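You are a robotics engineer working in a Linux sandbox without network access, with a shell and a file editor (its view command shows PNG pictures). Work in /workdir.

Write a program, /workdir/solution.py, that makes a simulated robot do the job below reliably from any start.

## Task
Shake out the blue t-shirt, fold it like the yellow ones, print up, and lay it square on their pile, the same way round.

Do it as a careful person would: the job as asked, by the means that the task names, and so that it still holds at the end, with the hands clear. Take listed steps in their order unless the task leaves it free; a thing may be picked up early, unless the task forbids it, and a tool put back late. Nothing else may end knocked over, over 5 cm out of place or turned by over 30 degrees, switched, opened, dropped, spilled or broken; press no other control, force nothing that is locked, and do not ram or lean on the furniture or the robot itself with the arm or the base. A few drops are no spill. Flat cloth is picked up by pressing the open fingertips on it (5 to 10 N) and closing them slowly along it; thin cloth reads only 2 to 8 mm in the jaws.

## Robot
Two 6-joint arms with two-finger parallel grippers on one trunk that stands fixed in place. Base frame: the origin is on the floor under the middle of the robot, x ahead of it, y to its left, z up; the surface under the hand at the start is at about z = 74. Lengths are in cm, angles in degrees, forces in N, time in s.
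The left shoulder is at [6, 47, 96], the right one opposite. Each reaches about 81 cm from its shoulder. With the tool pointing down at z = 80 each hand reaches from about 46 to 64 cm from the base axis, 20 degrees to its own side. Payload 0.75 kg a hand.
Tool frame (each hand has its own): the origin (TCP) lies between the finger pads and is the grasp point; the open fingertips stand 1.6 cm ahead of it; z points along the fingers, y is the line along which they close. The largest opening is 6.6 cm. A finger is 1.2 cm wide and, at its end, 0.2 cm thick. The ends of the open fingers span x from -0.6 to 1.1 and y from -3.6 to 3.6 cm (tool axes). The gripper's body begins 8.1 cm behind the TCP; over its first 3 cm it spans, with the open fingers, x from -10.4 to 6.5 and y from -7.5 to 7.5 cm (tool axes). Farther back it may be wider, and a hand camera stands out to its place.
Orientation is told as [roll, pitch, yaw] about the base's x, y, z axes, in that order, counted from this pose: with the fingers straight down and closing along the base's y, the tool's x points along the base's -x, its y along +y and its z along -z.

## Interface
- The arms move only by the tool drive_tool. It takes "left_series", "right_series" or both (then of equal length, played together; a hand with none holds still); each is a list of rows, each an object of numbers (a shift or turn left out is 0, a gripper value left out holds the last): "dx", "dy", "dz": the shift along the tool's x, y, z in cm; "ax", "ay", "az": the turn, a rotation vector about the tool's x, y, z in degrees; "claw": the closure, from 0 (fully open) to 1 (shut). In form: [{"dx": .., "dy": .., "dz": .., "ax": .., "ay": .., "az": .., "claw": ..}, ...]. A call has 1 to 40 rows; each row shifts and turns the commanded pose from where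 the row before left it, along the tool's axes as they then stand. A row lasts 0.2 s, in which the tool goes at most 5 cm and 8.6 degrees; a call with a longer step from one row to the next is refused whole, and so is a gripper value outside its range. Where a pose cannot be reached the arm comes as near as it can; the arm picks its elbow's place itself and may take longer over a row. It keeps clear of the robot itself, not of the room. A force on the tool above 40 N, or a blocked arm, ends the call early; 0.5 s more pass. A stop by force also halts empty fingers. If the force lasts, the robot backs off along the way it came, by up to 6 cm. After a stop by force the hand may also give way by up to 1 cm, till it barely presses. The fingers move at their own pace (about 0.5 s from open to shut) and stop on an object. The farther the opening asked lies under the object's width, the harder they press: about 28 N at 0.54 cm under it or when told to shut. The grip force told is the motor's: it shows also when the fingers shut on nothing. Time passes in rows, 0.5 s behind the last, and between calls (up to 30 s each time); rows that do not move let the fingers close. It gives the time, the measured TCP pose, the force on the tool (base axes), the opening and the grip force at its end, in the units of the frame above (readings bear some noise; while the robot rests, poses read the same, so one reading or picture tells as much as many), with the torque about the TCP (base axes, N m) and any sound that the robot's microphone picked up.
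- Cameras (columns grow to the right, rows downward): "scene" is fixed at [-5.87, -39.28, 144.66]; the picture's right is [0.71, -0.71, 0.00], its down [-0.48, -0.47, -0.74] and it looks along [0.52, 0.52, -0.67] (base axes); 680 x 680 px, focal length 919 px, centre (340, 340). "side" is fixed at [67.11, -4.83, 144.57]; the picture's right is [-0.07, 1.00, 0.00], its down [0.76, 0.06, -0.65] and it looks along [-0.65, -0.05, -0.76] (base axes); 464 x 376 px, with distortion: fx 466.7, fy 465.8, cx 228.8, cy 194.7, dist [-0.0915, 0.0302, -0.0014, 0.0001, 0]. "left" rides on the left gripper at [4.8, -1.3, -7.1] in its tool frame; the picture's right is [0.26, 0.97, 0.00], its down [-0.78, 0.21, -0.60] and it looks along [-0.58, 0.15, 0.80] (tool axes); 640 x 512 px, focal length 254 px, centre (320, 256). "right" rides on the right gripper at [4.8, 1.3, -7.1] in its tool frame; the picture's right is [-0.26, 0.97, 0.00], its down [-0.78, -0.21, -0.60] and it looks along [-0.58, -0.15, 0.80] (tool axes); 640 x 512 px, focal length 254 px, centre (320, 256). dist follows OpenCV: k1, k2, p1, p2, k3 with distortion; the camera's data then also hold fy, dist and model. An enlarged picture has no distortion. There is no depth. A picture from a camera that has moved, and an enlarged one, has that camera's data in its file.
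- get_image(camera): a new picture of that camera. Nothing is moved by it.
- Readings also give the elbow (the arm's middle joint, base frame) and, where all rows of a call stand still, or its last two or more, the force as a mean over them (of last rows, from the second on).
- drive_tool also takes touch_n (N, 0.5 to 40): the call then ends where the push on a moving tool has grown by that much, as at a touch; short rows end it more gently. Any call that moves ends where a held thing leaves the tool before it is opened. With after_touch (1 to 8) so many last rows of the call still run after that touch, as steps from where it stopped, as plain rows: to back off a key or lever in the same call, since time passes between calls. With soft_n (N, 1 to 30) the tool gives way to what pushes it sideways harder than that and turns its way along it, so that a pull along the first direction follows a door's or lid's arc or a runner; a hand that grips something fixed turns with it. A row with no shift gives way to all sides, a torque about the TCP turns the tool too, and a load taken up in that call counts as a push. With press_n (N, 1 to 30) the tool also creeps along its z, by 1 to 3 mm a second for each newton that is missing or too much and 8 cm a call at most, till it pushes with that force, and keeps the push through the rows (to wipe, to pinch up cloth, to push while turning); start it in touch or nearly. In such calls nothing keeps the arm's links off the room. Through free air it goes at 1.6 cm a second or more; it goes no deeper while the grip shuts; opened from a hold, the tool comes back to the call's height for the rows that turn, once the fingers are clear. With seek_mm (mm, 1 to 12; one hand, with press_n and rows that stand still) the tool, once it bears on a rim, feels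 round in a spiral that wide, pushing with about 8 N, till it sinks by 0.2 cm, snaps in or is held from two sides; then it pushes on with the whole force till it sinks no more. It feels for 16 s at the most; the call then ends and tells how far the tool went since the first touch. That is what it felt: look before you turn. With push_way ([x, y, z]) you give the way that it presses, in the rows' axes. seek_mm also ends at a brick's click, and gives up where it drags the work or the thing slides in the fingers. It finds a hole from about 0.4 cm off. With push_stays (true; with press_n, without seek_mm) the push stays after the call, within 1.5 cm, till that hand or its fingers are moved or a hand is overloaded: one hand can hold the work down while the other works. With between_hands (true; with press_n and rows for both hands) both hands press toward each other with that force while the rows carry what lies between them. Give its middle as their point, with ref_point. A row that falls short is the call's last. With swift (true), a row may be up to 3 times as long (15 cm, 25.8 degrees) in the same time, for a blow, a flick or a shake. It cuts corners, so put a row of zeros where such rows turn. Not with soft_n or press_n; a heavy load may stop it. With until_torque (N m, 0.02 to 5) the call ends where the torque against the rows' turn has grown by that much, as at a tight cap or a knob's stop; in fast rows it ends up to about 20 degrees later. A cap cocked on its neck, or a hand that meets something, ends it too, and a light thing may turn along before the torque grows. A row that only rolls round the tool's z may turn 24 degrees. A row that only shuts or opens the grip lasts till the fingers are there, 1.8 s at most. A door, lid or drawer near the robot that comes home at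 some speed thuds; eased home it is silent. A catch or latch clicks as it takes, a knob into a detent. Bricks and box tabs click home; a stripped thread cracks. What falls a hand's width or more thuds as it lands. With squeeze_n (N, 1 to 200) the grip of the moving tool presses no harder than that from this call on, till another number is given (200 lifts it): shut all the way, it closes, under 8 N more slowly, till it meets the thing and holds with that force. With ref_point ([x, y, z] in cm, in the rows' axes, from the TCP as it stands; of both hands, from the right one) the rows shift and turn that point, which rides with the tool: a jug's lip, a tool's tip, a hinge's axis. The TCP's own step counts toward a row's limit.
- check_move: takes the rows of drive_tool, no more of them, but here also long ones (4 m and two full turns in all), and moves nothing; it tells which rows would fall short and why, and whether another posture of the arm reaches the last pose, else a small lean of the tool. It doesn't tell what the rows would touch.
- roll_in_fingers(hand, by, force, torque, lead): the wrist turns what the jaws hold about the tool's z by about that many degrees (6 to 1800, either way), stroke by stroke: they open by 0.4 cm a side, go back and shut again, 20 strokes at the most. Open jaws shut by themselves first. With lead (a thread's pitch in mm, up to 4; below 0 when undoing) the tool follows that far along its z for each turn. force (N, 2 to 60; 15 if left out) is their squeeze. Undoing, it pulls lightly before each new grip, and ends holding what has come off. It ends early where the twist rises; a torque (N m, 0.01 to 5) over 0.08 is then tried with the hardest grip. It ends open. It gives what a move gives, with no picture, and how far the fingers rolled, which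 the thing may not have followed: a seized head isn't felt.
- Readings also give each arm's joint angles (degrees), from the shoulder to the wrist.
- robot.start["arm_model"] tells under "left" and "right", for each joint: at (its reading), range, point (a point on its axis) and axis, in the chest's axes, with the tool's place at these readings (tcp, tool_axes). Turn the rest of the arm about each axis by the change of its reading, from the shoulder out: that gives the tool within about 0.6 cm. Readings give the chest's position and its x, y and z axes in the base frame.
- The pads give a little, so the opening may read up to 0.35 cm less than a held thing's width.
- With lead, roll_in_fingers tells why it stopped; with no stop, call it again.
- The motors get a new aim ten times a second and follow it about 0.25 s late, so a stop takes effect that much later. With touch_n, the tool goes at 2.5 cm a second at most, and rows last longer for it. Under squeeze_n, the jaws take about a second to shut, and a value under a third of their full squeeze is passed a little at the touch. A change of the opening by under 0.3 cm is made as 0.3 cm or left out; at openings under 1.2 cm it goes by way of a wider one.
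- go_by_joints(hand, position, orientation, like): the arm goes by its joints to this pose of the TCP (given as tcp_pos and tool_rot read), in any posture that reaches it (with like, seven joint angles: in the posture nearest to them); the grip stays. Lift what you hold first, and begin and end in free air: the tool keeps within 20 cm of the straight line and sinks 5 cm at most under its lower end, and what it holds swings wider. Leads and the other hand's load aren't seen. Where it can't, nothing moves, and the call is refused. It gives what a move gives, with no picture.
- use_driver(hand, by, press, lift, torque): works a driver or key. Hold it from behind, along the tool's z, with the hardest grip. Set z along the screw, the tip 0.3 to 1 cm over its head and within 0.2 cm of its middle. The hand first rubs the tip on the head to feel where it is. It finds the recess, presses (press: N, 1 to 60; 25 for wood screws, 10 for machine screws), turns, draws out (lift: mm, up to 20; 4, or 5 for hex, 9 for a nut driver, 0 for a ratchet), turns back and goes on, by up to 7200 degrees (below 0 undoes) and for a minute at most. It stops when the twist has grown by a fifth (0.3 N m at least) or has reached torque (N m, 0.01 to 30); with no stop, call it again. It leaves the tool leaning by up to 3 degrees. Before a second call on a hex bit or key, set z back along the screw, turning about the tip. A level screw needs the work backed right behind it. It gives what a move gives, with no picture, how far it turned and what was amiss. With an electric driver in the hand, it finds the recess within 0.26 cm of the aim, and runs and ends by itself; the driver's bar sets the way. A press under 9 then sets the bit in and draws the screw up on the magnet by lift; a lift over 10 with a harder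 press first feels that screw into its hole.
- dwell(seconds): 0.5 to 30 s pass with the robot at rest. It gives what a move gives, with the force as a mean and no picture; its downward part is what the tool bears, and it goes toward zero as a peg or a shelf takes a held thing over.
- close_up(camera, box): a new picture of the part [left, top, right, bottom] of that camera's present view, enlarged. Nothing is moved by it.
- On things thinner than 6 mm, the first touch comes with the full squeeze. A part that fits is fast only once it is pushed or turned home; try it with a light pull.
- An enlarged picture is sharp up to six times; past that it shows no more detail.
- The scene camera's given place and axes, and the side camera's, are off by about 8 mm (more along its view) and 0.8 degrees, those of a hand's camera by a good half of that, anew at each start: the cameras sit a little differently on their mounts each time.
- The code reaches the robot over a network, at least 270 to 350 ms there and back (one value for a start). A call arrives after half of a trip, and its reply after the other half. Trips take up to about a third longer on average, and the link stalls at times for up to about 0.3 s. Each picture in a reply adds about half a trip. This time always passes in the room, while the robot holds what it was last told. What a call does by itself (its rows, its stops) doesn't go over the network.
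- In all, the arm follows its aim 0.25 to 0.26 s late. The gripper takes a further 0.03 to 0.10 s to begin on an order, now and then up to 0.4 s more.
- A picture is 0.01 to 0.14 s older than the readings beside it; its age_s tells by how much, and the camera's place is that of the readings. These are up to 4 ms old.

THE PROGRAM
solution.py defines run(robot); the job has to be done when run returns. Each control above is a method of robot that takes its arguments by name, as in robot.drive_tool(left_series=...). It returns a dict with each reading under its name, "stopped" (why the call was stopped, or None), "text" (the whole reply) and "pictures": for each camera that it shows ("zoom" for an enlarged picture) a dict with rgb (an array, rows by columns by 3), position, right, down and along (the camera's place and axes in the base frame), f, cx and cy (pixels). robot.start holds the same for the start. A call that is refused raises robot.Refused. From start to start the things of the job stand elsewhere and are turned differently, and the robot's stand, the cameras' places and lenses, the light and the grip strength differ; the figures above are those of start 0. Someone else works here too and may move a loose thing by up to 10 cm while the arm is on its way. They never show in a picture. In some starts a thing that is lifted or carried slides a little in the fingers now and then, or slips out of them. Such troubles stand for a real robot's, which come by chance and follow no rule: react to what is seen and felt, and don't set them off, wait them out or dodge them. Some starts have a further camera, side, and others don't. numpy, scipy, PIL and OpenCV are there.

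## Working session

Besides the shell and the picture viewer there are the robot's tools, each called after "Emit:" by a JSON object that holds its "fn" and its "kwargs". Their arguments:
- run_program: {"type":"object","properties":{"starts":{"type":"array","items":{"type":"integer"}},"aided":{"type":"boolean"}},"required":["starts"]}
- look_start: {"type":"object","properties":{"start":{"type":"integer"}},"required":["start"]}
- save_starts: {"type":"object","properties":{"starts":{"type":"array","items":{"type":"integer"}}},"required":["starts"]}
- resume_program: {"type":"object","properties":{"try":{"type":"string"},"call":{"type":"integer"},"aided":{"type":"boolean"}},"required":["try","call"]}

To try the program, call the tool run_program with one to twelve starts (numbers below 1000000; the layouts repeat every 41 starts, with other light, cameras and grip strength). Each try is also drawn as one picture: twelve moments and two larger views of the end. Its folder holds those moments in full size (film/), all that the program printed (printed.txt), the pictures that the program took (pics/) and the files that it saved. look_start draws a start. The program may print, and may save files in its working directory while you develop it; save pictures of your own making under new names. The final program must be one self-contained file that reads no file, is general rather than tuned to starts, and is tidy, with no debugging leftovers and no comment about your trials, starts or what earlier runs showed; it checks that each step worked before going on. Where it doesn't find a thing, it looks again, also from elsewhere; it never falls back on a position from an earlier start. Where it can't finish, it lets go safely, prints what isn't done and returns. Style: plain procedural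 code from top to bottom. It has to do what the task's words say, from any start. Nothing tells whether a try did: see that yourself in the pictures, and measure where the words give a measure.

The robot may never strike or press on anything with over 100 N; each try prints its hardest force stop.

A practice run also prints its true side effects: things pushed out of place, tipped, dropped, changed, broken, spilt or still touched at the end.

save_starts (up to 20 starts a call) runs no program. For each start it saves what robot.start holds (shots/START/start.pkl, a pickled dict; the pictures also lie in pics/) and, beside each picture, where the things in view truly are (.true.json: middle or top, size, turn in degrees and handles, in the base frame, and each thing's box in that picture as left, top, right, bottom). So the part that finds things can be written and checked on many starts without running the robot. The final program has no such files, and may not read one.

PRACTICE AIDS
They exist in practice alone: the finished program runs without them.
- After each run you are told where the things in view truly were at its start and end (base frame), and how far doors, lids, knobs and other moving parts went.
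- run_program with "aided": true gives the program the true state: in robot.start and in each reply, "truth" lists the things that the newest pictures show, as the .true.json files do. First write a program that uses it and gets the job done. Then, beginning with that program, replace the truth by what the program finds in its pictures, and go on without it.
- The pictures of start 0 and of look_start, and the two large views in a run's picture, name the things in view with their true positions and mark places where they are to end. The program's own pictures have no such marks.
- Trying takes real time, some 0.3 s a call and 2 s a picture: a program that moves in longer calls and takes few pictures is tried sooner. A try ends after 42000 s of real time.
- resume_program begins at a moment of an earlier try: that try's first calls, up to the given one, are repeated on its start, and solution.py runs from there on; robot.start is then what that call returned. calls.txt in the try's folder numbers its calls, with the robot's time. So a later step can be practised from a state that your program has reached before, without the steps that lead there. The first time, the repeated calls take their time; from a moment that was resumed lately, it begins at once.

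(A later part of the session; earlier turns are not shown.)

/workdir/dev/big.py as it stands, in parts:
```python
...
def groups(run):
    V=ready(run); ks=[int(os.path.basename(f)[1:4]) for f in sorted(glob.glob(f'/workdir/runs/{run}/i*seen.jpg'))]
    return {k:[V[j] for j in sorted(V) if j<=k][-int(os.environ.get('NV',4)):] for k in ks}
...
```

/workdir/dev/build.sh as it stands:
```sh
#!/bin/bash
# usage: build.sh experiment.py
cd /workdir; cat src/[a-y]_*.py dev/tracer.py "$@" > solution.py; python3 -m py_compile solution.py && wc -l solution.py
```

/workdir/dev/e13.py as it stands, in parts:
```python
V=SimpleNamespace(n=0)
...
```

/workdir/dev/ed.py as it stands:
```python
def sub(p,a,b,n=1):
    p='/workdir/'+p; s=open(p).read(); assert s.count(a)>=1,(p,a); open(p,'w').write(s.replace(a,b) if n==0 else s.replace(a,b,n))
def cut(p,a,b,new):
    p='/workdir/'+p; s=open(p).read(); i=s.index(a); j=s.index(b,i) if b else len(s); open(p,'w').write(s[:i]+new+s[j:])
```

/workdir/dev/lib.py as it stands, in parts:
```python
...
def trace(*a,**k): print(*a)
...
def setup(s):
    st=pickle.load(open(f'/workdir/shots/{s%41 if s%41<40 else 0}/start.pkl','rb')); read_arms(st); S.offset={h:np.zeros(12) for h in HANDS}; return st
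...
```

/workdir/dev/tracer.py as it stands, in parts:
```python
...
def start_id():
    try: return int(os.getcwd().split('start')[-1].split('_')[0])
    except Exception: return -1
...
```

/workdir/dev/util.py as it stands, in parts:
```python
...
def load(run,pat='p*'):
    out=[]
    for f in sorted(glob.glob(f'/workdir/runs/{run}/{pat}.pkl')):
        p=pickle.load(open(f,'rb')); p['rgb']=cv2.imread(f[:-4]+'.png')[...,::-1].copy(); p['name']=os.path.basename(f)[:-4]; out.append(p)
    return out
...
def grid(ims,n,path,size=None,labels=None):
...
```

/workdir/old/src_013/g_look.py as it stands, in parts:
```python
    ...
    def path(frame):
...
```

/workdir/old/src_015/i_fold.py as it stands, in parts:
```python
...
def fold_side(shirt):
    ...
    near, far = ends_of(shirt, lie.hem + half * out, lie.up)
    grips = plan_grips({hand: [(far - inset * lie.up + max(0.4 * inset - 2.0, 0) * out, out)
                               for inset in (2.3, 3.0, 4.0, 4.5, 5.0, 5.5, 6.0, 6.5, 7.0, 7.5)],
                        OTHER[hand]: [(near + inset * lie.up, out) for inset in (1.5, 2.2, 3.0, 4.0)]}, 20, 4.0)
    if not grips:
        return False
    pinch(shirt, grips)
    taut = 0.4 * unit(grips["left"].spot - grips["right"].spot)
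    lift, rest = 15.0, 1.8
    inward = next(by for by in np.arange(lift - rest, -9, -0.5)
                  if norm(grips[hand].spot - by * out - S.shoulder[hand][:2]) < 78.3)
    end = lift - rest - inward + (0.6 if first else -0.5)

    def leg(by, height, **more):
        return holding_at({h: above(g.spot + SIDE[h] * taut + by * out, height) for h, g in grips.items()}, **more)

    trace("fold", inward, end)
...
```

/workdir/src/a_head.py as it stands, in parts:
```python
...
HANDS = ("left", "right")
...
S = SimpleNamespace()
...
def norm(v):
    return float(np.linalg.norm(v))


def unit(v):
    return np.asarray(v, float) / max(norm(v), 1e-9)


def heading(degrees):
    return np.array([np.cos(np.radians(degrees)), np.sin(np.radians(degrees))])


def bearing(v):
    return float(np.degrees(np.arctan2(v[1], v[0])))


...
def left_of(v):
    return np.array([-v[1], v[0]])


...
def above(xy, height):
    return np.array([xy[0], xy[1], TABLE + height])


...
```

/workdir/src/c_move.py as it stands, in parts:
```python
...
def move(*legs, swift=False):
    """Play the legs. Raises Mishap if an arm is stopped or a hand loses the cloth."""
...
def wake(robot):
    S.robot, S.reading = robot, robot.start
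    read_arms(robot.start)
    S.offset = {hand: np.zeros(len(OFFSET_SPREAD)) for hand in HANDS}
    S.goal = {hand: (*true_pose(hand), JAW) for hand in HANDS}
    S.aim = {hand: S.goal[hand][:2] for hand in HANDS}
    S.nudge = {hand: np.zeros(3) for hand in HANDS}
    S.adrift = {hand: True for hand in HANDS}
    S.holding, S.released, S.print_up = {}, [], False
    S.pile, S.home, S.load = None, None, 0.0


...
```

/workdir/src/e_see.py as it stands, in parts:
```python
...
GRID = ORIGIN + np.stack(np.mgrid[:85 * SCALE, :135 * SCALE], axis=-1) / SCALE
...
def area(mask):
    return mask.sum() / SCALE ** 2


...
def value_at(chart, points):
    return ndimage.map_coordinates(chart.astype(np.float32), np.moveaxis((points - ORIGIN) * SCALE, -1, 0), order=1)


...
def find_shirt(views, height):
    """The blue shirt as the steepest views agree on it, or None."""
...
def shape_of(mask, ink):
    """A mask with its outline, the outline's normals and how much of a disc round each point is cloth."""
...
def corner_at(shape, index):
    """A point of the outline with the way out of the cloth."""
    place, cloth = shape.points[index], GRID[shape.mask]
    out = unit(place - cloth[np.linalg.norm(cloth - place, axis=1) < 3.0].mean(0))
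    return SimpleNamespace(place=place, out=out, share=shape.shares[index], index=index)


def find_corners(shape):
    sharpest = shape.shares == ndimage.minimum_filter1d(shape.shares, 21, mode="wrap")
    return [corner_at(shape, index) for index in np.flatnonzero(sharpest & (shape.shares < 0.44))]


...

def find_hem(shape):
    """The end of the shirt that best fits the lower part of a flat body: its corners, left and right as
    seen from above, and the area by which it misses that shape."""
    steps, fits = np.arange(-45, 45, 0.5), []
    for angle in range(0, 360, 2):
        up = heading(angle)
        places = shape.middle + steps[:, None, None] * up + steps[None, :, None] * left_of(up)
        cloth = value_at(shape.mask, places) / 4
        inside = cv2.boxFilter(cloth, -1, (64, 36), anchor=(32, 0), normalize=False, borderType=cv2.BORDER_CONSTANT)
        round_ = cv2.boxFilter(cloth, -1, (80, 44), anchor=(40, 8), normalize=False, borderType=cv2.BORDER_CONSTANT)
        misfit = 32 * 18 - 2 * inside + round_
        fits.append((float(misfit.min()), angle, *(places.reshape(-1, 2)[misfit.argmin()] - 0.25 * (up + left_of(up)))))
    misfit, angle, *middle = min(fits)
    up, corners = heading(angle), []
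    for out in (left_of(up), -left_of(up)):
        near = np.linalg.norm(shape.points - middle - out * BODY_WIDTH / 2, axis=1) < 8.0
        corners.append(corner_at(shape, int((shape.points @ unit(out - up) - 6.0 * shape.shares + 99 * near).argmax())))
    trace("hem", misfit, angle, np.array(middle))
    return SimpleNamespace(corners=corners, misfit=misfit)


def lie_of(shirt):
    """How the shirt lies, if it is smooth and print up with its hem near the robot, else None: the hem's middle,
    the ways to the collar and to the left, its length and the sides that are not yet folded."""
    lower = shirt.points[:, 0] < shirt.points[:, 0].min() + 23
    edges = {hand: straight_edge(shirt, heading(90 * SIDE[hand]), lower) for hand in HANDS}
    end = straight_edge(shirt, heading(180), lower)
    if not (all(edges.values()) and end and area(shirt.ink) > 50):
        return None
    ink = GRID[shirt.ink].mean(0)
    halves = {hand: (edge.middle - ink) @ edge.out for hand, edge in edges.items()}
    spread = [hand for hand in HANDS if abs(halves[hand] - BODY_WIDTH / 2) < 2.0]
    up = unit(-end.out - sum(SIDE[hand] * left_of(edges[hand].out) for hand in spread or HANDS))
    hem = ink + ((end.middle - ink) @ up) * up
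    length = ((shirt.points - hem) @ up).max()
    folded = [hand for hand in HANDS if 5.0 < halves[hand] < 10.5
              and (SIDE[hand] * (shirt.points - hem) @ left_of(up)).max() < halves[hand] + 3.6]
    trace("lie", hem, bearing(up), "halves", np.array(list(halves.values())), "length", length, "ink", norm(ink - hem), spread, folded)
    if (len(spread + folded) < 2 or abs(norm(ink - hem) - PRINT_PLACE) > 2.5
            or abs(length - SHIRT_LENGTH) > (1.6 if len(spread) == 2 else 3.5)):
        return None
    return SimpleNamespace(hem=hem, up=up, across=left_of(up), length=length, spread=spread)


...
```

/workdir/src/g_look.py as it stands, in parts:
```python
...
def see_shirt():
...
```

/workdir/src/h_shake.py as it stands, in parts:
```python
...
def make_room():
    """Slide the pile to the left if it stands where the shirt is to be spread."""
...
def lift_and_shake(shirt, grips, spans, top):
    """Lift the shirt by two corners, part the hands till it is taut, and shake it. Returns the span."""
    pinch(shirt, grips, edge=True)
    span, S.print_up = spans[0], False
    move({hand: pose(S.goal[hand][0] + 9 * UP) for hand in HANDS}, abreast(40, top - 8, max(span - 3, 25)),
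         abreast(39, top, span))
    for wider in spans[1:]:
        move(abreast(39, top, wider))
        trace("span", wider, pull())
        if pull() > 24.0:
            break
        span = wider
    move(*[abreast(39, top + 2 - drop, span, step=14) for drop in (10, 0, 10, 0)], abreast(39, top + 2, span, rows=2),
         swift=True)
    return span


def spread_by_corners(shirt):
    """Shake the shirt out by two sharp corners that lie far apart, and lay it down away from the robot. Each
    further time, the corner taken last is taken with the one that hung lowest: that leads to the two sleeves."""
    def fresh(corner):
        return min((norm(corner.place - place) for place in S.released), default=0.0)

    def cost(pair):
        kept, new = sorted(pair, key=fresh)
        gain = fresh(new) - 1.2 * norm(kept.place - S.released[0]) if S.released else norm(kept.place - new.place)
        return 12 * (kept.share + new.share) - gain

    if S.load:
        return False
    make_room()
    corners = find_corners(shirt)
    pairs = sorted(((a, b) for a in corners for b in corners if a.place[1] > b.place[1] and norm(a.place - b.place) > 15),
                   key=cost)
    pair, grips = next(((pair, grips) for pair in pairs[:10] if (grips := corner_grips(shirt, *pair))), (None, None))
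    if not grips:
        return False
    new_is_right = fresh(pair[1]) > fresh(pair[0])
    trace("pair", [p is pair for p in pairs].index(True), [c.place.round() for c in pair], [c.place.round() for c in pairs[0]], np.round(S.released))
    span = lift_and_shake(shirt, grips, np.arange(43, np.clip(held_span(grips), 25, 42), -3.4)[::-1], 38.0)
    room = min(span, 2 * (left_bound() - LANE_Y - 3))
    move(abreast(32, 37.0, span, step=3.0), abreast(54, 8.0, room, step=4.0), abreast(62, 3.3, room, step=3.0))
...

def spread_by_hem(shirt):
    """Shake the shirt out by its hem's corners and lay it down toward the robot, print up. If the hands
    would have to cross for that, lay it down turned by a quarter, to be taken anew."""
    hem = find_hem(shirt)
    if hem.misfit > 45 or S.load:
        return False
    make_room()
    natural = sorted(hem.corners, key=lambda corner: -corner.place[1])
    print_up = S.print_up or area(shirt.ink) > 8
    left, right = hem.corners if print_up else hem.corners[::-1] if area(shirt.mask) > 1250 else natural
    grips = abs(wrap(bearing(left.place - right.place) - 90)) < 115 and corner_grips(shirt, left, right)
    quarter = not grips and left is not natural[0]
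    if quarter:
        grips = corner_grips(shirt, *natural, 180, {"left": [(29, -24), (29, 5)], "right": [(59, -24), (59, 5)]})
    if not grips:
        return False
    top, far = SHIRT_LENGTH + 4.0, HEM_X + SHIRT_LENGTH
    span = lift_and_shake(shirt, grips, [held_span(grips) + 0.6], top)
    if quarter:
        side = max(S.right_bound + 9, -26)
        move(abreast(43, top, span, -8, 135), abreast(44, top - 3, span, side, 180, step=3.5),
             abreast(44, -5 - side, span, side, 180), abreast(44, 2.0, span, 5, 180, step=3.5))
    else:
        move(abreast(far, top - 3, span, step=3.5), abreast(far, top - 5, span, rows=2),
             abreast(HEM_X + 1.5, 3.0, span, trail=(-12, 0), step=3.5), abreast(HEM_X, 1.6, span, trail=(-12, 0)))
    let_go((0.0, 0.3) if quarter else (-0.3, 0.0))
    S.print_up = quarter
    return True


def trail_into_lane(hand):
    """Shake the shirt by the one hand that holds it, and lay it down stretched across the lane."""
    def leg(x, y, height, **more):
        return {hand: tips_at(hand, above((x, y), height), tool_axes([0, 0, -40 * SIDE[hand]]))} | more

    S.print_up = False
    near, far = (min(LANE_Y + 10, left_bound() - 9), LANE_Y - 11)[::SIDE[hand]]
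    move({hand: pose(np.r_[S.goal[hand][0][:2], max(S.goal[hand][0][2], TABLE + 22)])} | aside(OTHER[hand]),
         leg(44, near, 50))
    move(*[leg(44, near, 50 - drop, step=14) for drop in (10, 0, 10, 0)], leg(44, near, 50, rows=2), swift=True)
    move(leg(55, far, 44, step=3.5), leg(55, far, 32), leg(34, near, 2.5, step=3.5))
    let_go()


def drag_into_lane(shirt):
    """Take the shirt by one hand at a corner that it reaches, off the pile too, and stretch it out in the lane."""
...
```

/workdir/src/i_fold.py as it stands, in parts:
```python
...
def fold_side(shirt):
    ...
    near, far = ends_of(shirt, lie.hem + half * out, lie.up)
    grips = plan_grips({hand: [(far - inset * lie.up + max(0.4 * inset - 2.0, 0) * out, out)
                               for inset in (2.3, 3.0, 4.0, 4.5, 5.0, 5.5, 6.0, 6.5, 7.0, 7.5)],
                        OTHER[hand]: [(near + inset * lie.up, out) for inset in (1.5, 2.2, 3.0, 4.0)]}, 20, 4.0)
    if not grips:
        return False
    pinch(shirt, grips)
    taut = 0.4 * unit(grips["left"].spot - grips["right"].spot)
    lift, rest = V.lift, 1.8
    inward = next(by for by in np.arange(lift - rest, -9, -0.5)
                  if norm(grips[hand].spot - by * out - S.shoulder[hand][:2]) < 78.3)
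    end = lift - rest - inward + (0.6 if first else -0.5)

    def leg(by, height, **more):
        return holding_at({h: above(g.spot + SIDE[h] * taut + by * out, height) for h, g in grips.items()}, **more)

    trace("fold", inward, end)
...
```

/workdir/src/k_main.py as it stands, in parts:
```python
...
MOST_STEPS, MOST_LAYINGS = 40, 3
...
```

```bash
cd /workdir/dev; cat > /tmp/p.py <<'EOF'
from ed import *
sub('src/i_fold.py','lift, rest = V.lift, 1.8','lift, rest = 15.0, 1.8')
sub('src/e_see.py','halves[hand] + 3.6]','halves[hand] + 5.5]')
cut('src/e_see.py','def find_hem(shape):','def lie_of(shirt):','''def find_hem(shape):
    """The end of the shirt that fits the lower part of a flat body, or None: its middle, the way to the collar
    and its corners, left and right as seen from above."""
    def summed(cloth, wide, long, before):
        return cv2.boxFilter(cloth, -1, (2 * wide, 2 * long), anchor=(wide, 2 * before), normalize=False,
                             borderType=cv2.BORDER_CONSTANT)

    steps, fits = np.arange(-45, 45, 0.5), []
    for angle in range(0, 360, 3):
        up = heading(angle)
        places = shape.middle + steps[:, None, None] * up + steps[None, :, None] * left_of(up)
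        cloth = value_at(shape.mask, places) / 4
        for wide in (28, 30, 32):
            misfit = wide * 13 - 2 * summed(cloth, wide, 13, 0) + summed(cloth, wide + 8, 17, 4)
            fits.append((float(misfit.min()), wide, angle, *places.reshape(-1, 2)[misfit.argmin()]))
    misfit, wide, angle, *middle = min(fits)
    trace("hem", misfit, angle, np.array(middle))
    if misfit > 31 or area(shape.mask) < 700:
        return None
    up, corners = heading(angle), []
    for out in (left_of(up), -left_of(up)):
        near = np.linalg.norm(shape.points - middle - out * wide / 2, axis=1) < 8.0
        corners.append(corner_at(shape, int((shape.points @ unit(out - up) - 6.0 * shape.shares + 99 * near).argmax())))
    return SimpleNamespace(middle=np.array(middle), up=up, corners=corners)


''')
sub('src/c_move.py','S.holding, S.released, S.print_up = {}, [], False','S.holding, S.released, S.laid = {}, [], None')
sub('src/h_shake.py','span, S.print_up = spans[0], False','span, S.laid = spans[0], None')
sub('src/h_shake.py','    S.print_up = False\n','    S.laid = None\n')
sub('src/h_shake.py','    S.print_up = quarter\n','    S.laid = "sideways" if quarter else "lengthways"\n')
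cut('src/h_shake.py','def spread_by_corners(shirt):','    corners = find_corners(shirt)','''def spread_by_corners(shirt):
    """Shake the shirt out by its sleeves and lay it down away from the robot. Where no hem tells which they are,
    two sharp corners that lie far apart are taken, and after that the one taken last with the one that hung lowest."""
    def fresh(corner):
        return min((norm(corner.place - place) for place in S.released), default=0.0)

    def cost(pair):
        kept, new = sorted(pair, key=fresh)
        gain = fresh(new) - 1.2 * norm(kept.place - S.released[0]) if S.released else norm(kept.place - new.place)
        if hem and all((corner.place - hem.middle) @ hem.up > 18 for corner in pair):
            gain = 20 + abs((kept.place - new.place) @ left_of(hem.up))
        return 12 * (kept.share + new.share) - gain

    if S.load:
        return False
    make_room()
''')
sub('src/h_shake.py','    corners = find_corners(shirt)\n    pairs','    corners, hem = find_corners(shirt), find_hem(shirt)\n    pairs')
cut('src/h_shake.py','def spread_by_hem(shirt):','    left, right = hem.corners if','''def spread_by_hem(shirt):
    """Shake the shirt out by its hem's corners and lay it down toward the robot, print up. If the hands would have
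    to cross for that, lay it down sideways, to be taken anew. The sleeves are to be taken instead where that turns
    the print up, or where laying it by the hem has not left it smooth."""
    hem, print_up = find_hem(shirt), S.laid == "sideways" or area(shirt.ink) > 8
    if S.load or not hem or (S.laid == "lengthways" if print_up else hem.up[0] < 0.6):
        return False
    make_room()
    natural = sorted(hem.corners, key=lambda corner: -corner.place[1])
''')
sub('src/h_shake.py','side = max(S.right_bound + 9, -26)','side = max(S.right_bound + 9, -23)')
sub('src/h_shake.py','move(leg(55, far, 44, step=3.5), leg(55, far, 32)','move(leg(52, far, 44, step=3.5), leg(52, far, 32)')
EOF
python3 /tmp/p.py 2>&1 || PYTHONPATH=/workdir/dev python3 /tmp/p.py; grep -n 'print_up\|S.laid' ../src/*.py
cat > t41.py <<'EOF'
# new hem fit against the old one, on first and second looks of nominal runs
from lib import *
import lib,big
log=[]; lib.trace=lambda *a,**k:log.append(a)
old=open('/workdir/old/src_016/e_see.py').read(); old=old[old.index('def find_hem'):old.index('def lie_of')].replace('find_hem','old_hem'); exec(old,vars(lib))
for d in sorted(glob.glob('/workdir/runs/01[456]_*')):
    run=os.path.basename(d); G=big.groups(run); ks=list(G); row=run
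    for i in (0,1):
        sh=find_shirt(G[ks[i]],0.3); t=time.time(); h=find_hem(sh); t=time.time()-t; row+='  area %4.0f misfit %3.0f'%(area(sh.mask),log[-1][1])
        if h: o=lib.old_hem(sh); row+=' up %3.0f ink %3.0f moved %s %.2fs'%(bearing(h.up),area(sh.ink),[round(norm(a.place-b.place),2) for a,b in zip(h.corners,o.corners)],t)
    print(row,flush=True)
EOF
timeout 560 python3 t41.py
```

```text
Traceback (most recent call last):
  File "/tmp/p.py", line 1, in <module>
    from ed import *
ModuleNotFoundError: No module named 'ed'
../src/c_move.py:127:    S.holding, S.released, S.laid = {}, [], None
../src/h_shake.py:50:    span, S.laid = spans[0], None
../src/h_shake.py:101:    hem, print_up = find_hem(shirt), S.laid == "sideways" or area(shirt.ink) > 8
../src/h_shake.py:102:    if S.load or not hem or (S.laid == "lengthways" if print_up else hem.up[0] < 0.6):
../src/h_shake.py:106:    left, right = hem.corners if print_up else hem.corners[::-1] if area(shirt.mask) > 1250 else natural
../src/h_shake.py:123:    S.laid = "sideways" if quarter else "lengthways"
../src/h_shake.py:132:    S.laid = None
014_start101  area  291 misfit 107  area  971 misfit  16 up   0 ink  29 moved [0.0, 0.0] 0.39s
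014_start61  area  285 misfit 110  area 1060 misfit  13 up   0 ink  55 moved [0.0, 0.0] 0.28s
014_start62  area  283 misfit 112  area  942 misfit  14 up   6 ink  44 moved [0.0, 0.0] 0.46s
014_start64  area  290 misfit 105  area 1066 misfit  15 up   0 ink  54 moved [0.0, 0.0] 0.46s
014_start65  area  281 misfit 111  area 1043 misfit  14 up   0 ink  49 moved [0.0, 0.0] 0.26s
014_start67  area  283 misfit 112  area 1006 misfit  16 up  -3 ink  38 moved [0.0, 0.0] 0.26s
014_start69  area  288 misfit 108  area  977 misfit  16 up   0 ink  35 moved [0.0, 0.0] 0.35s
014_start70  area  286 misfit 110  area 1080 misfit  15 up   0 ink  63 moved [0.0, 0.0] 0.28s
014_start71  area  286 misfit 111  area 1026 misfit  14 up   0 ink  22 moved [0.0, 0.0] 0.26s
014_start72  area  292 misfit 107  area 1072 misfit  15 up   0 ink  45 moved [0.0, 0.0] 0.43s
014_start85  area  294 misfit 105  area 1050 misfit  17 up   3 ink  38 moved [0.0, 0.0] 0.42s
014_start96  area  289 misfit 107  area 1026 misfit  12 up   0 ink  24 moved [0.0, 0.0] 0.40s
015_start102  area  291 misfit 108  area 1119 misfit  13 up   3 ink  42 moved [0.0, 0.0] 0.24s
015_start111  area  286 misfit 110  area 1063 misfit  14 up   3 ink  42 moved [0.0, 0.24] 0.45s
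015_start113  area  289 misfit 109  area  937 misfit  16 up   0 ink  35 moved [0.0, 0.0] 0.45s
015_start137  area  285 misfit 110  area 1041 misfit  13 up   0 ink  35 moved [0.0, 0.0] 0.43s
015_start142  area  293 misfit 106  area  985 misfit  12 up   0 ink  41 moved [0.0, 0.0] 0.45s
015_start73  area  283 misfit 109  area  971 misfit  15 up   3 ink  27 moved [0.0, 0.0] 0.45s
015_start74  area  285 misfit 108  area 1024 misfit  16 up   0 ink  31 moved [0.25, 0.0] 0.46s
015_start75  area  285 misfit 109  area 1046 misfit  14 up   0 ink  42 moved [0.0, 0.0] 0.45s
015_start76  area  290 misfit 108  area 1071 misfit  15 up   0 ink  31 moved [0.0, 0.0] 0.45s
015_start78  area  285 misfit 112  area 1081 misfit  15 up   0 ink  65 moved [0.0, 0.0] 0.46s
015_start79  area  288 misfit 108  area 1085 misfit  11 up   0 ink  69 moved [0.0, 0.0] 0.24s
015_start80  area  285 misfit 111  area 1043 misfit  14 up   0 ink  54 moved [0.0, 0.0] 0.21s
016_start82  area  289 misfit 102  area 1060 misfit  16 up   0 ink  53 moved [0.0, 0.0] 0.21s
016_start83  area  290 misfit 108  area 1039 misfit  15 up   0 ink  44 moved [0.0, 0.0] 0.46s
016_start84  area  286 misfit 108  area 1108 misfit  11 up   3 ink  45 moved [0.0, 0.0] 0.47s
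016_start86  area  293 misfit 108  area 1056 misfit  15 up   0 ink  51 moved [0.0, 0.0] 0.46s
016_start87  area  291 misfit 107  area 1030 misfit  13 up   0 ink  41 moved [0.0, 0.0] 0.45s
016_start88  area  287 misfit 106  area 1047 misfit  14 up   0 ink  35 moved [0.0, 0.0] 0.46s
016_start89  area  286 misfit 109  area 1094 misfit  12 up   0 ink  69 moved [0.0, 0.0] 0.46s
016_start90  area  287 misfit 110  area 1043 misfit  18 up   0 ink  36 moved [0.0, 0.0] 0.46s
016_start91  area  284 misfit 110  area 1049 misfit  16 up   3 ink  28 moved [0.0, 0.0] 0.46s
016_start92  area  288 misfit 110  area 1028 misfit  14 up   0 ink  27 moved [0.0, 0.0] 0.23s
016_start93  area  290 misfit 108  area  984 misfit  14 up   0 ink  34 moved [0.0, 0.0] 0.21s
016_start94  area  286 misfit 112  area 1037 misfit  18 up   0 ink  35 moved [0.0, 0.0] 0.47s
```

```bash
cd /workdir/dev; cat > t42.py <<'EOF'
# decisions on cached recovery states
from lib import *
import lib
lib.trace=lambda *a,**k:None
setup(0)
D=pickle.load(open('states.pkl','rb')); R=pickle.load(open('fits.pkl','rb')); s=3.0; px=lambda p:(int((28-p[1])*s),int((74-p[0])*s)); un=lambda b:np.unpackbits(b)[:GRID.shape[0]*GRID.shape[1]].reshape(GRID.shape[:2])>0
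class Done(Exception): pass
def fake(shirt,grips,*a): raise Done(grips,sys._getframe(1).f_locals.get('quarter'))
lib.lift_and_shake=fake; lib.make_room=lambda:None
S.pile=SimpleNamespace(middle=np.array([42.,32]),up=heading(0),height=4.,length=22.4,width=18.8); S.load=0; S.nudge={h:np.zeros(3) for h in HANDS}
best={k:min(f[0] for f in v[1].values()) for k,v in R.items()}; ims=[];lab=[]
for k in sorted(best,key=best.get)[:60]:
    m,ink,im,step,h=D[k]; sh=shape_of(un(m),un(ink)); im=im.copy(); name='none'
    prev=D.get(k.split(':')[0]+':%d'%(int(k.split(':')[1])-1)); S.laid='lengthways' if prev and prev[3]=='spread_by_hem' and sh.points[:,0].min()<28 and sh.points[:,1].min()>-26 else None
    S.released=[np.array([62,18.6]),np.array([62,-21.4])] if not S.laid else [np.array([26,12.]),np.array([26,-15.])]; t=time.time()
    for f in (spread_by_hem,spread_by_corners):
        try: f(sh)
        except Done as d:
            g=d.args[0]; name=f.__name__[10:13]+' Q'*bool(d.args[1])
            for hd,c in zip(HANDS,((0,255,0),(255,0,255))): cv2.circle(im,px(g[hd].spot),5,c,2)
            break
    ims.append(im); lab.append(f'{k[4:]} {name} {time.time()-t:.0f}s')
grid(ims,10,'/workdir/v/a.jpg',labels=lab)
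EOF
timeout 560 python3 t42.py
```

```text
(no output)
```

View /workdir/v/a.jpg

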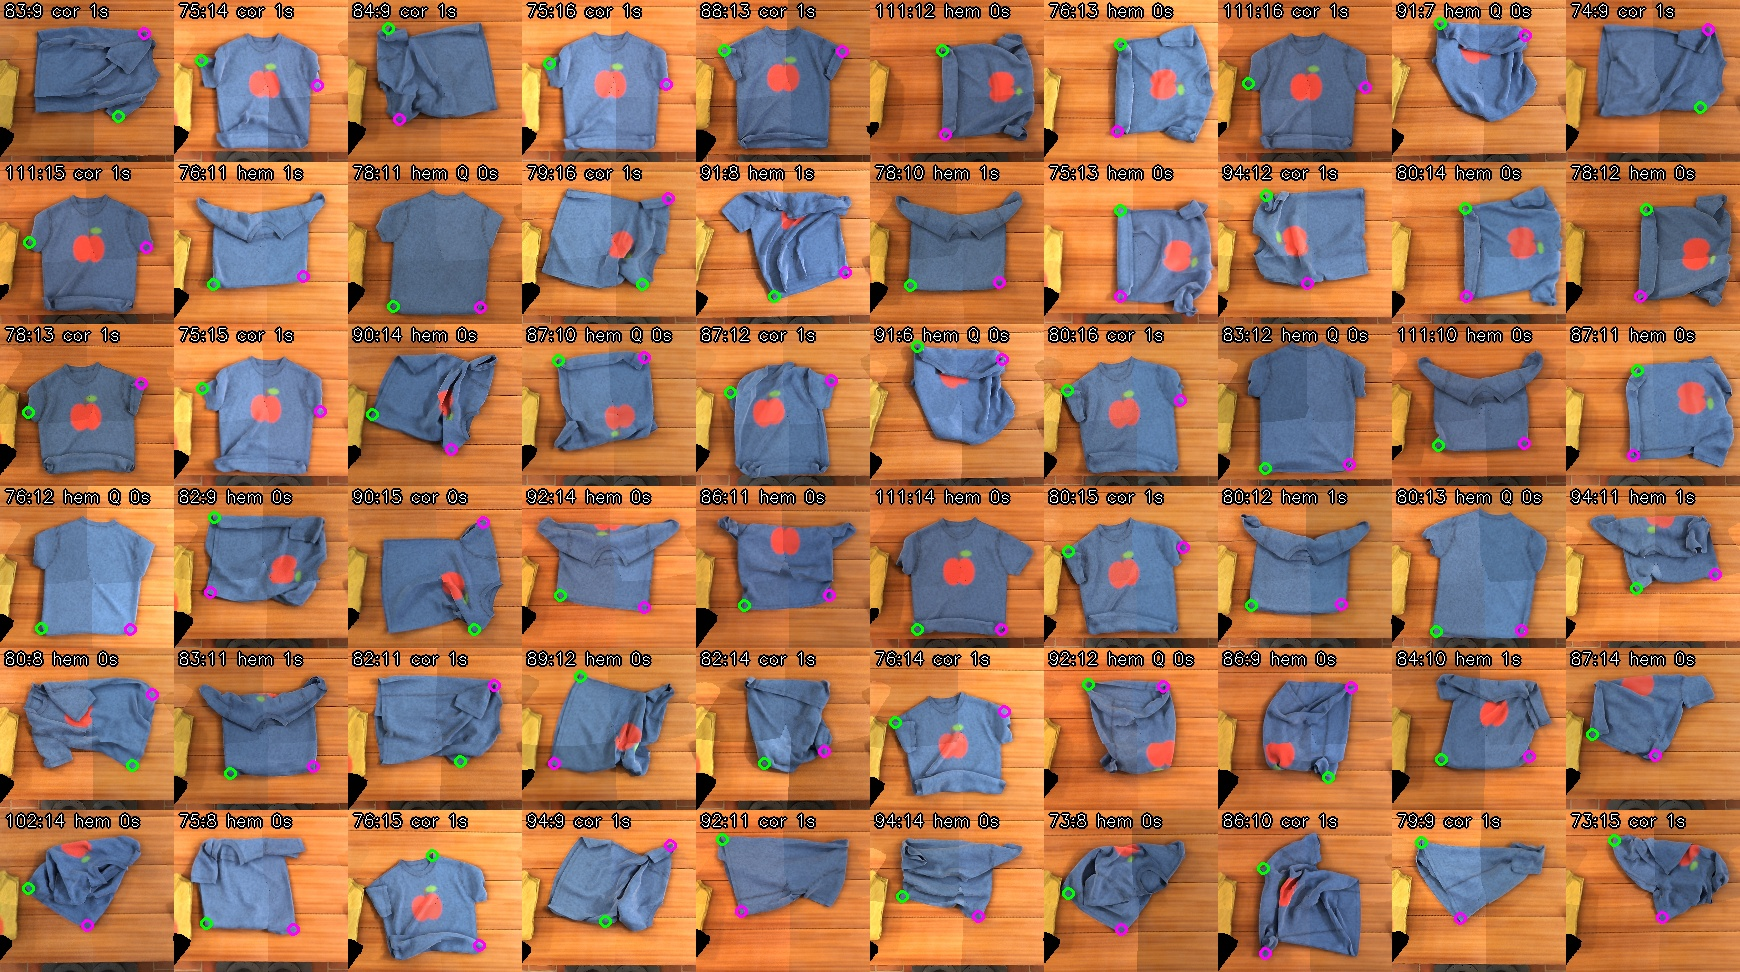

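```bash
cd /workdir/dev; cat > /tmp/p.py <<'EOF'
from ed import *
sub('src/h_shake.py','''        if hem and all((corner.place - hem.middle) @ hem.up > 18 for corner in pair):
            gain = 20 + abs((kept.place - new.place) @ left_of(hem.up))
''','''        heights = [(corner.place - hem.middle) @ hem.up for corner in pair] if hem else [0.0]
        if min(heights) > 18:
            gain = 0.4 * sum(heights) + abs((kept.place - new.place) @ left_of(hem.up))
''')
EOF
PYTHONPATH=/workdir/dev python3 /tmp/p.py
cat > e14.py <<'EOF'


V=SimpleNamespace(n=0)
_run=run; _take=take_step
def run(robot):
    global MOST_STEPS, MOST_LAYINGS, take_step
    k=STARTS.index(start_id()) if start_id() in STARTS else start_id()%12
    V.at=[0,1,0,1,0,2][k%6]
    MOST_STEPS=19; MOST_LAYINGS=1
    def take_step(taken):
        V.n+=1
        if V.n-1!=V.at: return _take(taken)
        shirt=see_shirt(); trace('STEP','lay_on_pile'); trace('STEP','drag_into_lane'); make_room(); taken.append(drag_into_lane); drag_into_lane(shirt)
    S.robot=robot; trace('variant',vars(V))
    try: _run(robot)
    except Exception as e:
        import traceback; trace('STOP',traceback.format_exc()); print('stop:',repr(e)[:80])
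STARTS=[95,97,98,99, 100,103,104,105, 106,107,108,109]
EOF
cd ..; bash dev/build.sh dev/e14.py; cd dev; SH=1.2 SEQ="heap rope s1 down side flat half strip top" WHERE=1 timeout 500 python3 mock.py 95 97 98 103; SH=1.2 SEQ="heap rope fardown far s1 flat half strip top" WHERE=1 timeout 500 python3 mock.py 95 100;  grep -h STEP /tmp/mock_start95/trace.txt | tr '\n' ' ' | sed 's/STEP lay_on_pile STEP fold_side/|/g; s/STEP//g'
```

```text
1403 solution.py
The blue shirt lies folded on the pile.
   95 365 ('NEAR', 'look_down', 4) ('NEAR', 'lift_and_shake', 3)
The blue shirt lies folded on the pile.
   97 408 ('NEAR', 'look_down', 4) ('NEAR', 'lift_and_shake', 3)
The blue shirt lies folded on the pile.
   98 388 ('NEAR', 'look_down', 4) ('NEAR', 'lift_and_shake', 3)
The blue shirt lies folded on the pile.
   103 350 ('NEAR', 'pinch', 4) ('NEAR', 'lift_and_shake', 4) ('NEAR', 'look_down', 4) ('NEAR', 'lift_and_shake', 3)
The blue shirt lies folded on the pile.
   95 353
The blue shirt lies folded on the pile.
   100 354
 lay_on_pile  drag_into_lane |  spread_by_hem  spread_by_corners |  spread_by_hem  spread_by_corners |  spread_by_hem |  spread_by_hem | |  lay_on_pile 
```

Emit:
{"fn": "run_program", "kwargs": {"starts": [95,97,98,99,100,103,104,105,106,107,108,109]}}

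```text
start 95: the program ran to its end; ended at 352 s after 158 calls; force stops 0; side effects: none; picture: runs/017_start95/film.png
truly, at the start (base frame, cm): blue t-shirt middle [37.8, -5.6, 77.2], its own corners (two of the hem, then the upper outer ends) [[30.0, -3.7, 74.1], [37.2, -5.0, 74.1], [39.6, -16.5, 74.1], [34.7, 3.4, 74.1]], the middle of its top edge [45.1, -10.2, 74.5], 20% lying open; checked napkin middle [40.2, -43.4, 76.5], its own corners [[38.0, -43.2, 75.2], [38.1, -31.9, 74.4], [40.0, -54.7, 77.2], [36.7, -49.5, 74.0]], 19% lying open; folded yellow t-shirt middle [45.6, 32.0, 77.1], turned -86.0 degrees; folded yellow t-shirt middle [46.9, 31.5, 75.0], turned -89.0 degrees
truly, at the end (base frame, cm): blue t-shirt middle [46.9, 32.9, 79.4], its own corners (two of the hem, then the upper outer ends) [[54.7, 41.8, 78.2], [55.2, 29.1, 79.2], [53.7, 33.7, 78.7], [51.8, 33.3, 78.6]], the middle of its top edge [58.1, 34.3, 78.0], 29% lying open; folded yellow t-shirt middle [46.6, 32.3, 77.1], turned -83.0 degrees; folded yellow t-shirt middle [47.0, 33.0, 75.0], turned -84.0 degrees; checked napkin middle [40.2, -43.4, 76.5], its own corners [[38.0, -43.2, 75.2], [38.1, -31.9, 74.4], [40.0, -54.7, 77.2], [36.7, -49.5, 74.0]], 19% lying open
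The blue shirt lies folded on the pile.

start 97: the program ran to its end; ended at 418 s after 185 calls; force stops 0; side effects: none; picture: runs/017_start97/film.png
truly, at the start (base frame, cm): blue t-shirt middle [38.1, -15.1, 77.2], its own corners (two of the hem, then the upper outer ends) [[30.3, -14.3, 74.1], [37.5, -14.7, 74.1], [41.5, -25.6, 74.1], [33.9, -6.7, 74.1]], the middle of its top edge [46.1, -18.7, 74.5], 21% lying open; folded yellow t-shirt middle [45.5, 21.5, 77.1], turned -96.0 degrees; folded yellow t-shirt middle [46.4, 20.0, 75.0], turned -98.0 degrees; checked napkin middle [40.2, -53.4, 76.5], its own corners [[38.0, -53.2, 75.2], [38.1, -41.9, 74.4], [40.0, -64.7, 77.2], [36.7, -59.5, 74.0]], 19% lying open
truly, at the end (base frame, cm): blue t-shirt middle [43.5, 21.3, 79.7], its own corners (two of the hem, then the upper outer ends) [[52.2, 25.1, 78.9], [49.5, 16.7, 79.5], [48.4, 20.9, 79.8], [49.2, 22.9, 78.6]], the middle of its top edge [54.0, 18.0, 78.2], 28% lying open; folded yellow t-shirt middle [43.1, 21.2, 77.1], turned -99.0 degrees; folded yellow t-shirt middle [44.3, 20.5, 75.0], turned -98.0 degrees; checked napkin middle [40.2, -53.4, 76.5], its own corners [[38.0, -53.2, 75.2], [38.1, -41.9, 74.4], [40.0, -64.7, 77.2], [36.7, -59.5, 74.0]], 19% lying open
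The blue shirt lies folded on the pile.

start 98: the program ran to its end; ended at 323 s after 148 calls; force stops 0; side effects: none; picture: runs/017_start98/film.png
truly, at the start (base frame, cm): blue t-shirt middle [35.2, -14.4, 77.2], its own corners (two of the hem, then the upper outer ends) [[27.3, -15.1, 74.1], [34.5, -14.0, 74.1], [40.4, -24.1, 74.1], [29.4, -6.8, 74.1]], the middle of its top edge [43.6, -16.4, 74.5], 21% lying open; folded yellow t-shirt middle [40.9, 22.2, 77.1], turned -74.0 degrees; folded yellow t-shirt middle [42.2, 22.3, 75.0], turned -76.0 degrees; checked napkin middle [35.2, -48.4, 76.5], its own corners [[33.0, -48.2, 75.2], [33.1, -36.9, 74.4], [35.0, -59.7, 77.2], [31.7, -54.5, 74.0]], 19% lying open
truly, at the end (base frame, cm): blue t-shirt middle [40.1, 19.6, 79.8], its own corners (two of the hem, then the upper outer ends) [[47.2, 22.7, 79.7], [47.2, 14.2, 78.6], [44.0, 21.2, 79.9], [46.0, 22.5, 79.2]], the middle of its top edge [51.2, 16.8, 78.3], 28% lying open; folded yellow t-shirt middle [40.6, 19.6, 77.1], turned -96.0 degrees; folded yellow t-shirt middle [41.9, 19.0, 75.0], turned -97.0 degrees; checked napkin middle [35.2, -48.4, 76.5], its own corners [[33.0, -48.2, 75.2], [33.1, -36.9, 74.4], [35.0, -59.7, 77.2], [31.7, -54.5, 74.0]], 19% lying open
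The blue shirt lies folded on the pile.

start 99: the program ran to its end; ended at 738 s after 317 calls; force stops 0; side effects: none; picture: runs/017_start99/film.png
truly, at the start (base frame, cm): blue t-shirt middle [37.8, -1.2, 77.2], its own corners (two of the hem, then the upper outer ends) [[30.2, -3.5, 74.1], [37.0, -1.0, 74.1], [44.9, -9.6, 74.1], [30.6, 4.9, 74.1]], the middle of its top edge [46.4, -1.4, 74.5], 21% lying open; folded yellow t-shirt middle [45.7, 29.7, 77.1], turned -75.0 degrees; folded yellow t-shirt middle [47.0, 29.9, 75.0], turned -78.0 degrees; checked napkin middle [40.2, -43.4, 76.5], its own corners [[38.0, -43.2, 75.2], [38.1, -31.9, 74.4], [40.0, -54.7, 77.2], [36.7, -49.5, 74.0]], 19% lying open
truly, at the end (base frame, cm): blue t-shirt middle [44.3, 29.5, 79.6], its own corners (two of the hem, then the upper outer ends) [[50.7, 36.1, 78.5], [49.8, 25.5, 79.3], [51.1, 29.4, 78.3], [50.9, 32.5, 78.6]], the middle of its top edge [56.2, 32.7, 78.2], 30% lying open; folded yellow t-shirt middle [45.1, 29.2, 77.1], turned -78.0 degrees; folded yellow t-shirt middle [46.5, 30.3, 75.0], turned -78.0 degrees; checked napkin middle [40.2, -43.4, 76.5], its own corners [[38.0, -43.2, 75.2], [38.1, -31.9, 74.4], [40.0, -54.7, 77.2], [36.7, -49.5, 74.0]], 19% lying open
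The blue shirt lies folded on the pile.

start 100: the program ran to its end; ended at 349 s after 151 calls; force stops 0; side effects: none; picture: runs/017_start100/film.png
truly, at the start (base frame, cm): blue t-shirt middle [38.3, -9.4, 77.2], its own corners (two of the hem, then the upper outer ends) [[30.3, -9.3, 74.1], [37.6, -9.0, 74.1], [42.5, -19.6, 74.1], [33.3, -1.3, 74.1]], the middle of its top edge [46.5, -12.2, 74.5], 21% lying open; checked napkin middle [40.2, -43.4, 76.5], its own corners [[38.0, -43.2, 75.2], [38.1, -31.9, 74.4], [40.0, -54.7, 77.2], [36.7, -49.5, 74.0]], 19% lying open; folded yellow t-shirt middle [45.5, 38.2, 77.1], turned -85.0 degrees; folded yellow t-shirt middle [46.8, 37.8, 75.0], turned -87.0 degrees
truly, at the end (base frame, cm): blue t-shirt middle [44.1, 38.5, 79.5], its own corners (two of the hem, then the upper outer ends) [[51.6, 41.6, 79.2], [50.3, 37.1, 79.0], [50.1, 39.1, 79.5], [50.7, 38.9, 78.2]], the middle of its top edge [55.5, 38.4, 77.9], 29% lying open; folded yellow t-shirt middle [43.8, 38.3, 77.1], turned -85.0 degrees; folded yellow t-shirt middle [45.5, 38.9, 75.0], turned -85.0 degrees; checked napkin middle [40.2, -43.4, 76.5], its own corners [[38.0, -43.2, 75.2], [38.1, -31.9, 74.4], [40.0, -54.7, 77.2], [36.7, -49.5, 74.0]], 19% lying open
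The blue shirt lies folded on the pile.

start 103: the program ran to its end; ended at 633 s after 293 calls; force stops 0; side effects: none; picture: runs/017_start103/film.png
truly, at the start (base frame, cm): blue t-shirt middle [32.5, 0.4, 77.2], its own corners (two of the hem, then the upper outer ends) [[24.7, 1.2, 74.1], [31.9, 0.8, 74.1], [35.8, -10.2, 74.1], [28.4, 8.9, 74.1]], the middle of its top edge [40.4, -3.2, 74.5], 20% lying open; checked napkin middle [35.2, -43.4, 76.5], its own corners [[33.0, -43.2, 75.2], [33.1, -31.9, 74.4], [35.0, -54.7, 77.2], [31.7, -49.5, 74.0]], 19% lying open; folded yellow t-shirt middle [40.8, 30.6, 77.1], turned -79.0 degrees; folded yellow t-shirt middle [42.2, 30.7, 75.0], turned -82.0 degrees
truly, at the end (base frame, cm): blue t-shirt middle [40.8, 30.3, 79.6], its own corners (two of the hem, then the upper outer ends) [[48.4, 37.3, 78.7], [51.4, 25.7, 79.0], [46.2, 32.7, 78.8], [45.2, 34.6, 80.5]], the middle of its top edge [51.4, 31.7, 78.7], 28% lying open; folded yellow t-shirt middle [40.5, 30.7, 77.1], turned -79.0 degrees; folded yellow t-shirt middle [42.0, 31.3, 75.0], turned -79.0 degrees; checked napkin middle [35.2, -43.4, 76.5], its own corners [[33.0, -43.2, 75.2], [33.1, -31.9, 74.4], [35.0, -54.7, 77.2], [31.7, -49.5, 74.0]], 19% lying open
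Not done: the blue shirt is folded, but its edges are off the pile's and it is not square

start 104: the program ran to its end; ended at 342 s after 152 calls; force stops 0; side effects: none; picture: runs/017_start104/film.png
truly, at the start (base frame, cm): blue t-shirt middle [41.0, -4.7, 77.2], its own corners (two of the hem, then the upper outer ends) [[33.2, -6.3, 74.1], [40.2, -4.5, 74.1], [47.3, -13.8, 74.1], [34.4, 2.1, 74.1]], the middle of its top edge [49.6, -5.7, 74.5], 21% lying open; checked napkin middle [40.2, -43.4, 76.5], its own corners [[38.0, -43.2, 75.2], [38.1, -31.9, 74.4], [40.0, -54.7, 77.2], [36.7, -49.5, 74.0]], 19% lying open; folded yellow t-shirt middle [45.4, 32.9, 77.1], turned -92.0 degrees; folded yellow t-shirt middle [46.4, 31.8, 75.0], turned -95.0 degrees
truly, at the end (base frame, cm): blue t-shirt middle [43.8, 32.9, 79.7], its own corners (two of the hem, then the upper outer ends) [[50.3, 37.2, 80.3], [53.2, 27.7, 78.8], [48.4, 33.1, 79.5], [48.3, 35.4, 79.2]], the middle of its top edge [54.1, 31.3, 78.3], 28% lying open; folded yellow t-shirt middle [44.0, 33.1, 77.1], turned -90.0 degrees; folded yellow t-shirt middle [45.3, 33.2, 75.0], turned -91.0 degrees; checked napkin middle [40.2, -43.4, 76.5], its own corners [[38.0, -43.2, 75.2], [38.1, -31.9, 74.4], [40.0, -54.7, 77.2], [36.7, -49.5, 74.0]], 19% lying open
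Looking again: the pinch missed
The blue shirt lies folded on the pile.

start 105: the program ran to its end; ended at 343 s after 165 calls; force stops 0; side effects: none; picture: runs/017_start105/film.png
truly, at the start (base frame, cm): blue t-shirt middle [38.9, -9.9, 77.2], its own corners (two of the hem, then the upper outer ends) [[31.0, -9.4, 74.1], [38.3, -9.5, 74.1], [42.7, -20.3, 74.1], [34.3, -1.6, 74.1]], the middle of its top edge [47.0, -13.1, 74.5], 21% lying open; folded yellow t-shirt middle [45.4, 38.0, 77.1], turned -89.0 degrees; folded yellow t-shirt middle [46.5, 37.2, 75.0], turned -91.0 degrees; checked napkin middle [40.2, -43.4, 76.5], its own corners [[38.0, -43.2, 75.2], [38.1, -31.9, 74.4], [40.0, -54.7, 77.2], [36.7, -49.5, 74.0]], 19% lying open
truly, at the end (base frame, cm): blue t-shirt middle [44.9, 38.4, 79.4], its own corners (two of the hem, then the upper outer ends) [[53.2, 44.7, 78.3], [53.2, 34.5, 79.3], [48.7, 37.9, 79.0], [49.8, 39.2, 79.8]], the middle of its top edge [55.9, 38.0, 78.1], 29% lying open; folded yellow t-shirt middle [44.4, 38.1, 77.1], turned -88.0 degrees; folded yellow t-shirt middle [46.1, 38.3, 75.0], turned -88.0 degrees; checked napkin middle [40.2, -43.4, 76.5], its own corners [[38.0, -43.2, 75.2], [38.1, -31.9, 74.4], [40.0, -54.7, 77.2], [36.7, -49.5, 74.0]], 19% lying open
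The blue shirt lies folded on the pile.

start 106: the program ran to its end; ended at 322 s after 144 calls; force stops 0; side effects: none; picture: runs/017_start106/film.png
truly, at the start (base frame, cm): blue t-shirt middle [31.4, -12.4, 77.2], its own corners (two of the hem, then the upper outer ends) [[23.5, -11.6, 74.1], [30.8, -12.0, 74.1], [34.8, -22.9, 74.1], [27.2, -4.0, 74.1]], the middle of its top edge [39.4, -16.0, 74.5], 20% lying open; checked napkin middle [35.2, -48.4, 76.5], its own corners [[33.0, -48.2, 75.2], [33.1, -36.9, 74.4], [35.0, -59.7, 77.2], [31.7, -54.5, 74.0]], 19% lying open; folded yellow t-shirt middle [41.1, 32.7, 77.1], turned -93.0 degrees; folded yellow t-shirt middle [42.1, 31.6, 75.0], turned -95.0 degrees
truly, at the end (base frame, cm): blue t-shirt middle [41.3, 32.8, 79.5], its own corners (two of the hem, then the upper outer ends) [[49.2, 41.5, 78.9], [47.5, 29.0, 78.9], [46.6, 32.9, 78.3], [45.9, 34.7, 78.6]], the middle of its top edge [53.0, 29.8, 77.8], 31% lying open; folded yellow t-shirt middle [41.1, 32.9, 77.1], turned -91.0 degrees; folded yellow t-shirt middle [42.4, 32.7, 75.0], turned -92.0 degrees; checked napkin middle [35.2, -48.4, 76.5], its own corners [[33.0, -48.2, 75.2], [33.1, -36.9, 74.4], [35.0, -59.7, 77.2], [31.7, -54.5, 74.0]], 19% lying open
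Not done: the blue shirt is folded, but its size differs and it is creased

start 107: the program ran to its end; ended at 626 s after 286 calls; force stops 0; side effects: none; picture: runs/017_start107/film.png
truly, at the start (base frame, cm): blue t-shirt middle [40.0, -10.1, 77.2], its own corners (two of the hem, then the upper outer ends) [[32.3, -8.2, 74.1], [39.4, -9.6, 74.1], [41.7, -21.0, 74.1], [37.0, -1.1, 74.1]], the middle of its top edge [47.3, -14.8, 74.5], 21% lying open; checked napkin middle [40.2, -53.4, 76.5], its own corners [[38.0, -53.2, 75.2], [38.1, -41.9, 74.4], [40.0, -64.7, 77.2], [36.7, -59.5, 74.0]], 19% lying open; folded yellow t-shirt middle [45.8, 18.7, 77.1], turned -84.0 degrees; folded yellow t-shirt middle [47.2, 18.4, 75.0], turned -86.0 degrees
truly, at the end (base frame, cm): blue t-shirt middle [43.8, 19.5, 80.0], its own corners (two of the hem, then the upper outer ends) [[52.9, 22.5, 78.7], [50.8, 15.0, 79.3], [48.8, 18.9, 79.5], [50.6, 23.4, 80.2]], the middle of its top edge [54.7, 19.2, 78.5], 26% lying open; folded yellow t-shirt middle [44.0, 18.7, 77.1], turned -87.0 degrees; folded yellow t-shirt middle [45.4, 19.1, 75.0], turned -86.0 degrees; checked napkin middle [40.2, -53.4, 76.5], its own corners [[38.0, -53.2, 75.2], [38.1, -41.9, 74.4], [40.0, -64.7, 77.2], [36.7, -59.5, 74.0]], 19% lying open
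The blue shirt lies folded on the pile.

start 108: the program ran to its end; ended at 341 s after 157 calls; force stops 0; side effects: none; picture: runs/017_start108/film.png
truly, at the start (base frame, cm): blue t-shirt middle [35.5, -16.1, 77.2], its own corners (two of the hem, then the upper outer ends) [[27.9, -18.6, 74.1], [34.7, -15.9, 74.1], [42.8, -24.4, 74.1], [28.2, -10.1, 74.1]], the middle of its top edge [44.1, -16.2, 74.5], 20% lying open; folded yellow t-shirt middle [40.9, 17.0, 77.1], turned -87.0 degrees; folded yellow t-shirt middle [42.1, 16.3, 75.0], turned -90.0 degrees; checked napkin middle [35.2, -53.4, 76.5], its own corners [[33.0, -53.2, 75.2], [33.1, -41.9, 74.4], [35.0, -64.7, 77.2], [31.7, -59.5, 74.0]], 19% lying open
truly, at the end (base frame, cm): blue t-shirt middle [41.2, 16.7, 79.4], its own corners (two of the hem, then the upper outer ends) [[49.6, 22.7, 78.7], [49.0, 10.7, 79.0], [46.8, 17.8, 79.2], [47.5, 19.9, 79.2]], the middle of its top edge [52.5, 16.4, 78.2], 29% lying open; folded yellow t-shirt middle [41.1, 17.0, 77.1], turned -89.0 degrees; folded yellow t-shirt middle [42.4, 17.0, 75.0], turned -90.0 degrees; checked napkin middle [35.2, -53.4, 76.5], its own corners [[33.0, -53.2, 75.2], [33.1, -41.9, 74.4], [35.0, -64.7, 77.2], [31.7, -59.5, 74.0]], 19% lying open
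Not done: the blue shirt is folded, but its edges are off the pile's

start 109: the program ran to its end; ended at 710 s after 358 calls; force stops 0; side effects: none; picture: runs/017_start109/film.png
truly, at the start (base frame, cm): blue t-shirt middle [35.8, -11.8, 77.2], its own corners (two of the hem, then the upper outer ends) [[28.1, -9.8, 74.1], [35.2, -11.3, 74.1], [37.5, -22.7, 74.1], [32.9, -2.8, 74.1]], the middle of its top edge [43.1, -16.5, 74.5], 21% lying open; checked napkin middle [35.2, -48.4, 76.5], its own corners [[33.0, -48.2, 75.2], [33.1, -36.9, 74.4], [35.0, -59.7, 77.2], [31.7, -54.5, 74.0]], 19% lying open; folded yellow t-shirt middle [40.4, 28.8, 77.1], turned -88.0 degrees; folded yellow t-shirt middle [41.5, 28.1, 75.0], turned -91.0 degrees
truly, at the end (base frame, cm): blue t-shirt middle [46.8, -0.1, 74.6], its own corners (two of the hem, then the upper outer ends) [[24.4, 4.7, 74.2], [25.1, -11.6, 74.6], [55.1, -14.8, 74.1], [57.2, 4.3, 74.1]], the middle of its top edge [66.5, 3.2, 74.2], 69% lying open; folded yellow t-shirt middle [40.4, 28.8, 77.1], turned -88.0 degrees; folded yellow t-shirt middle [41.5, 28.1, 75.0], turned -91.0 degrees
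Looking again: the left hand cannot reach [ 32. -23. 122.]
Not done: the blue shirt is not folded and on the pile
```

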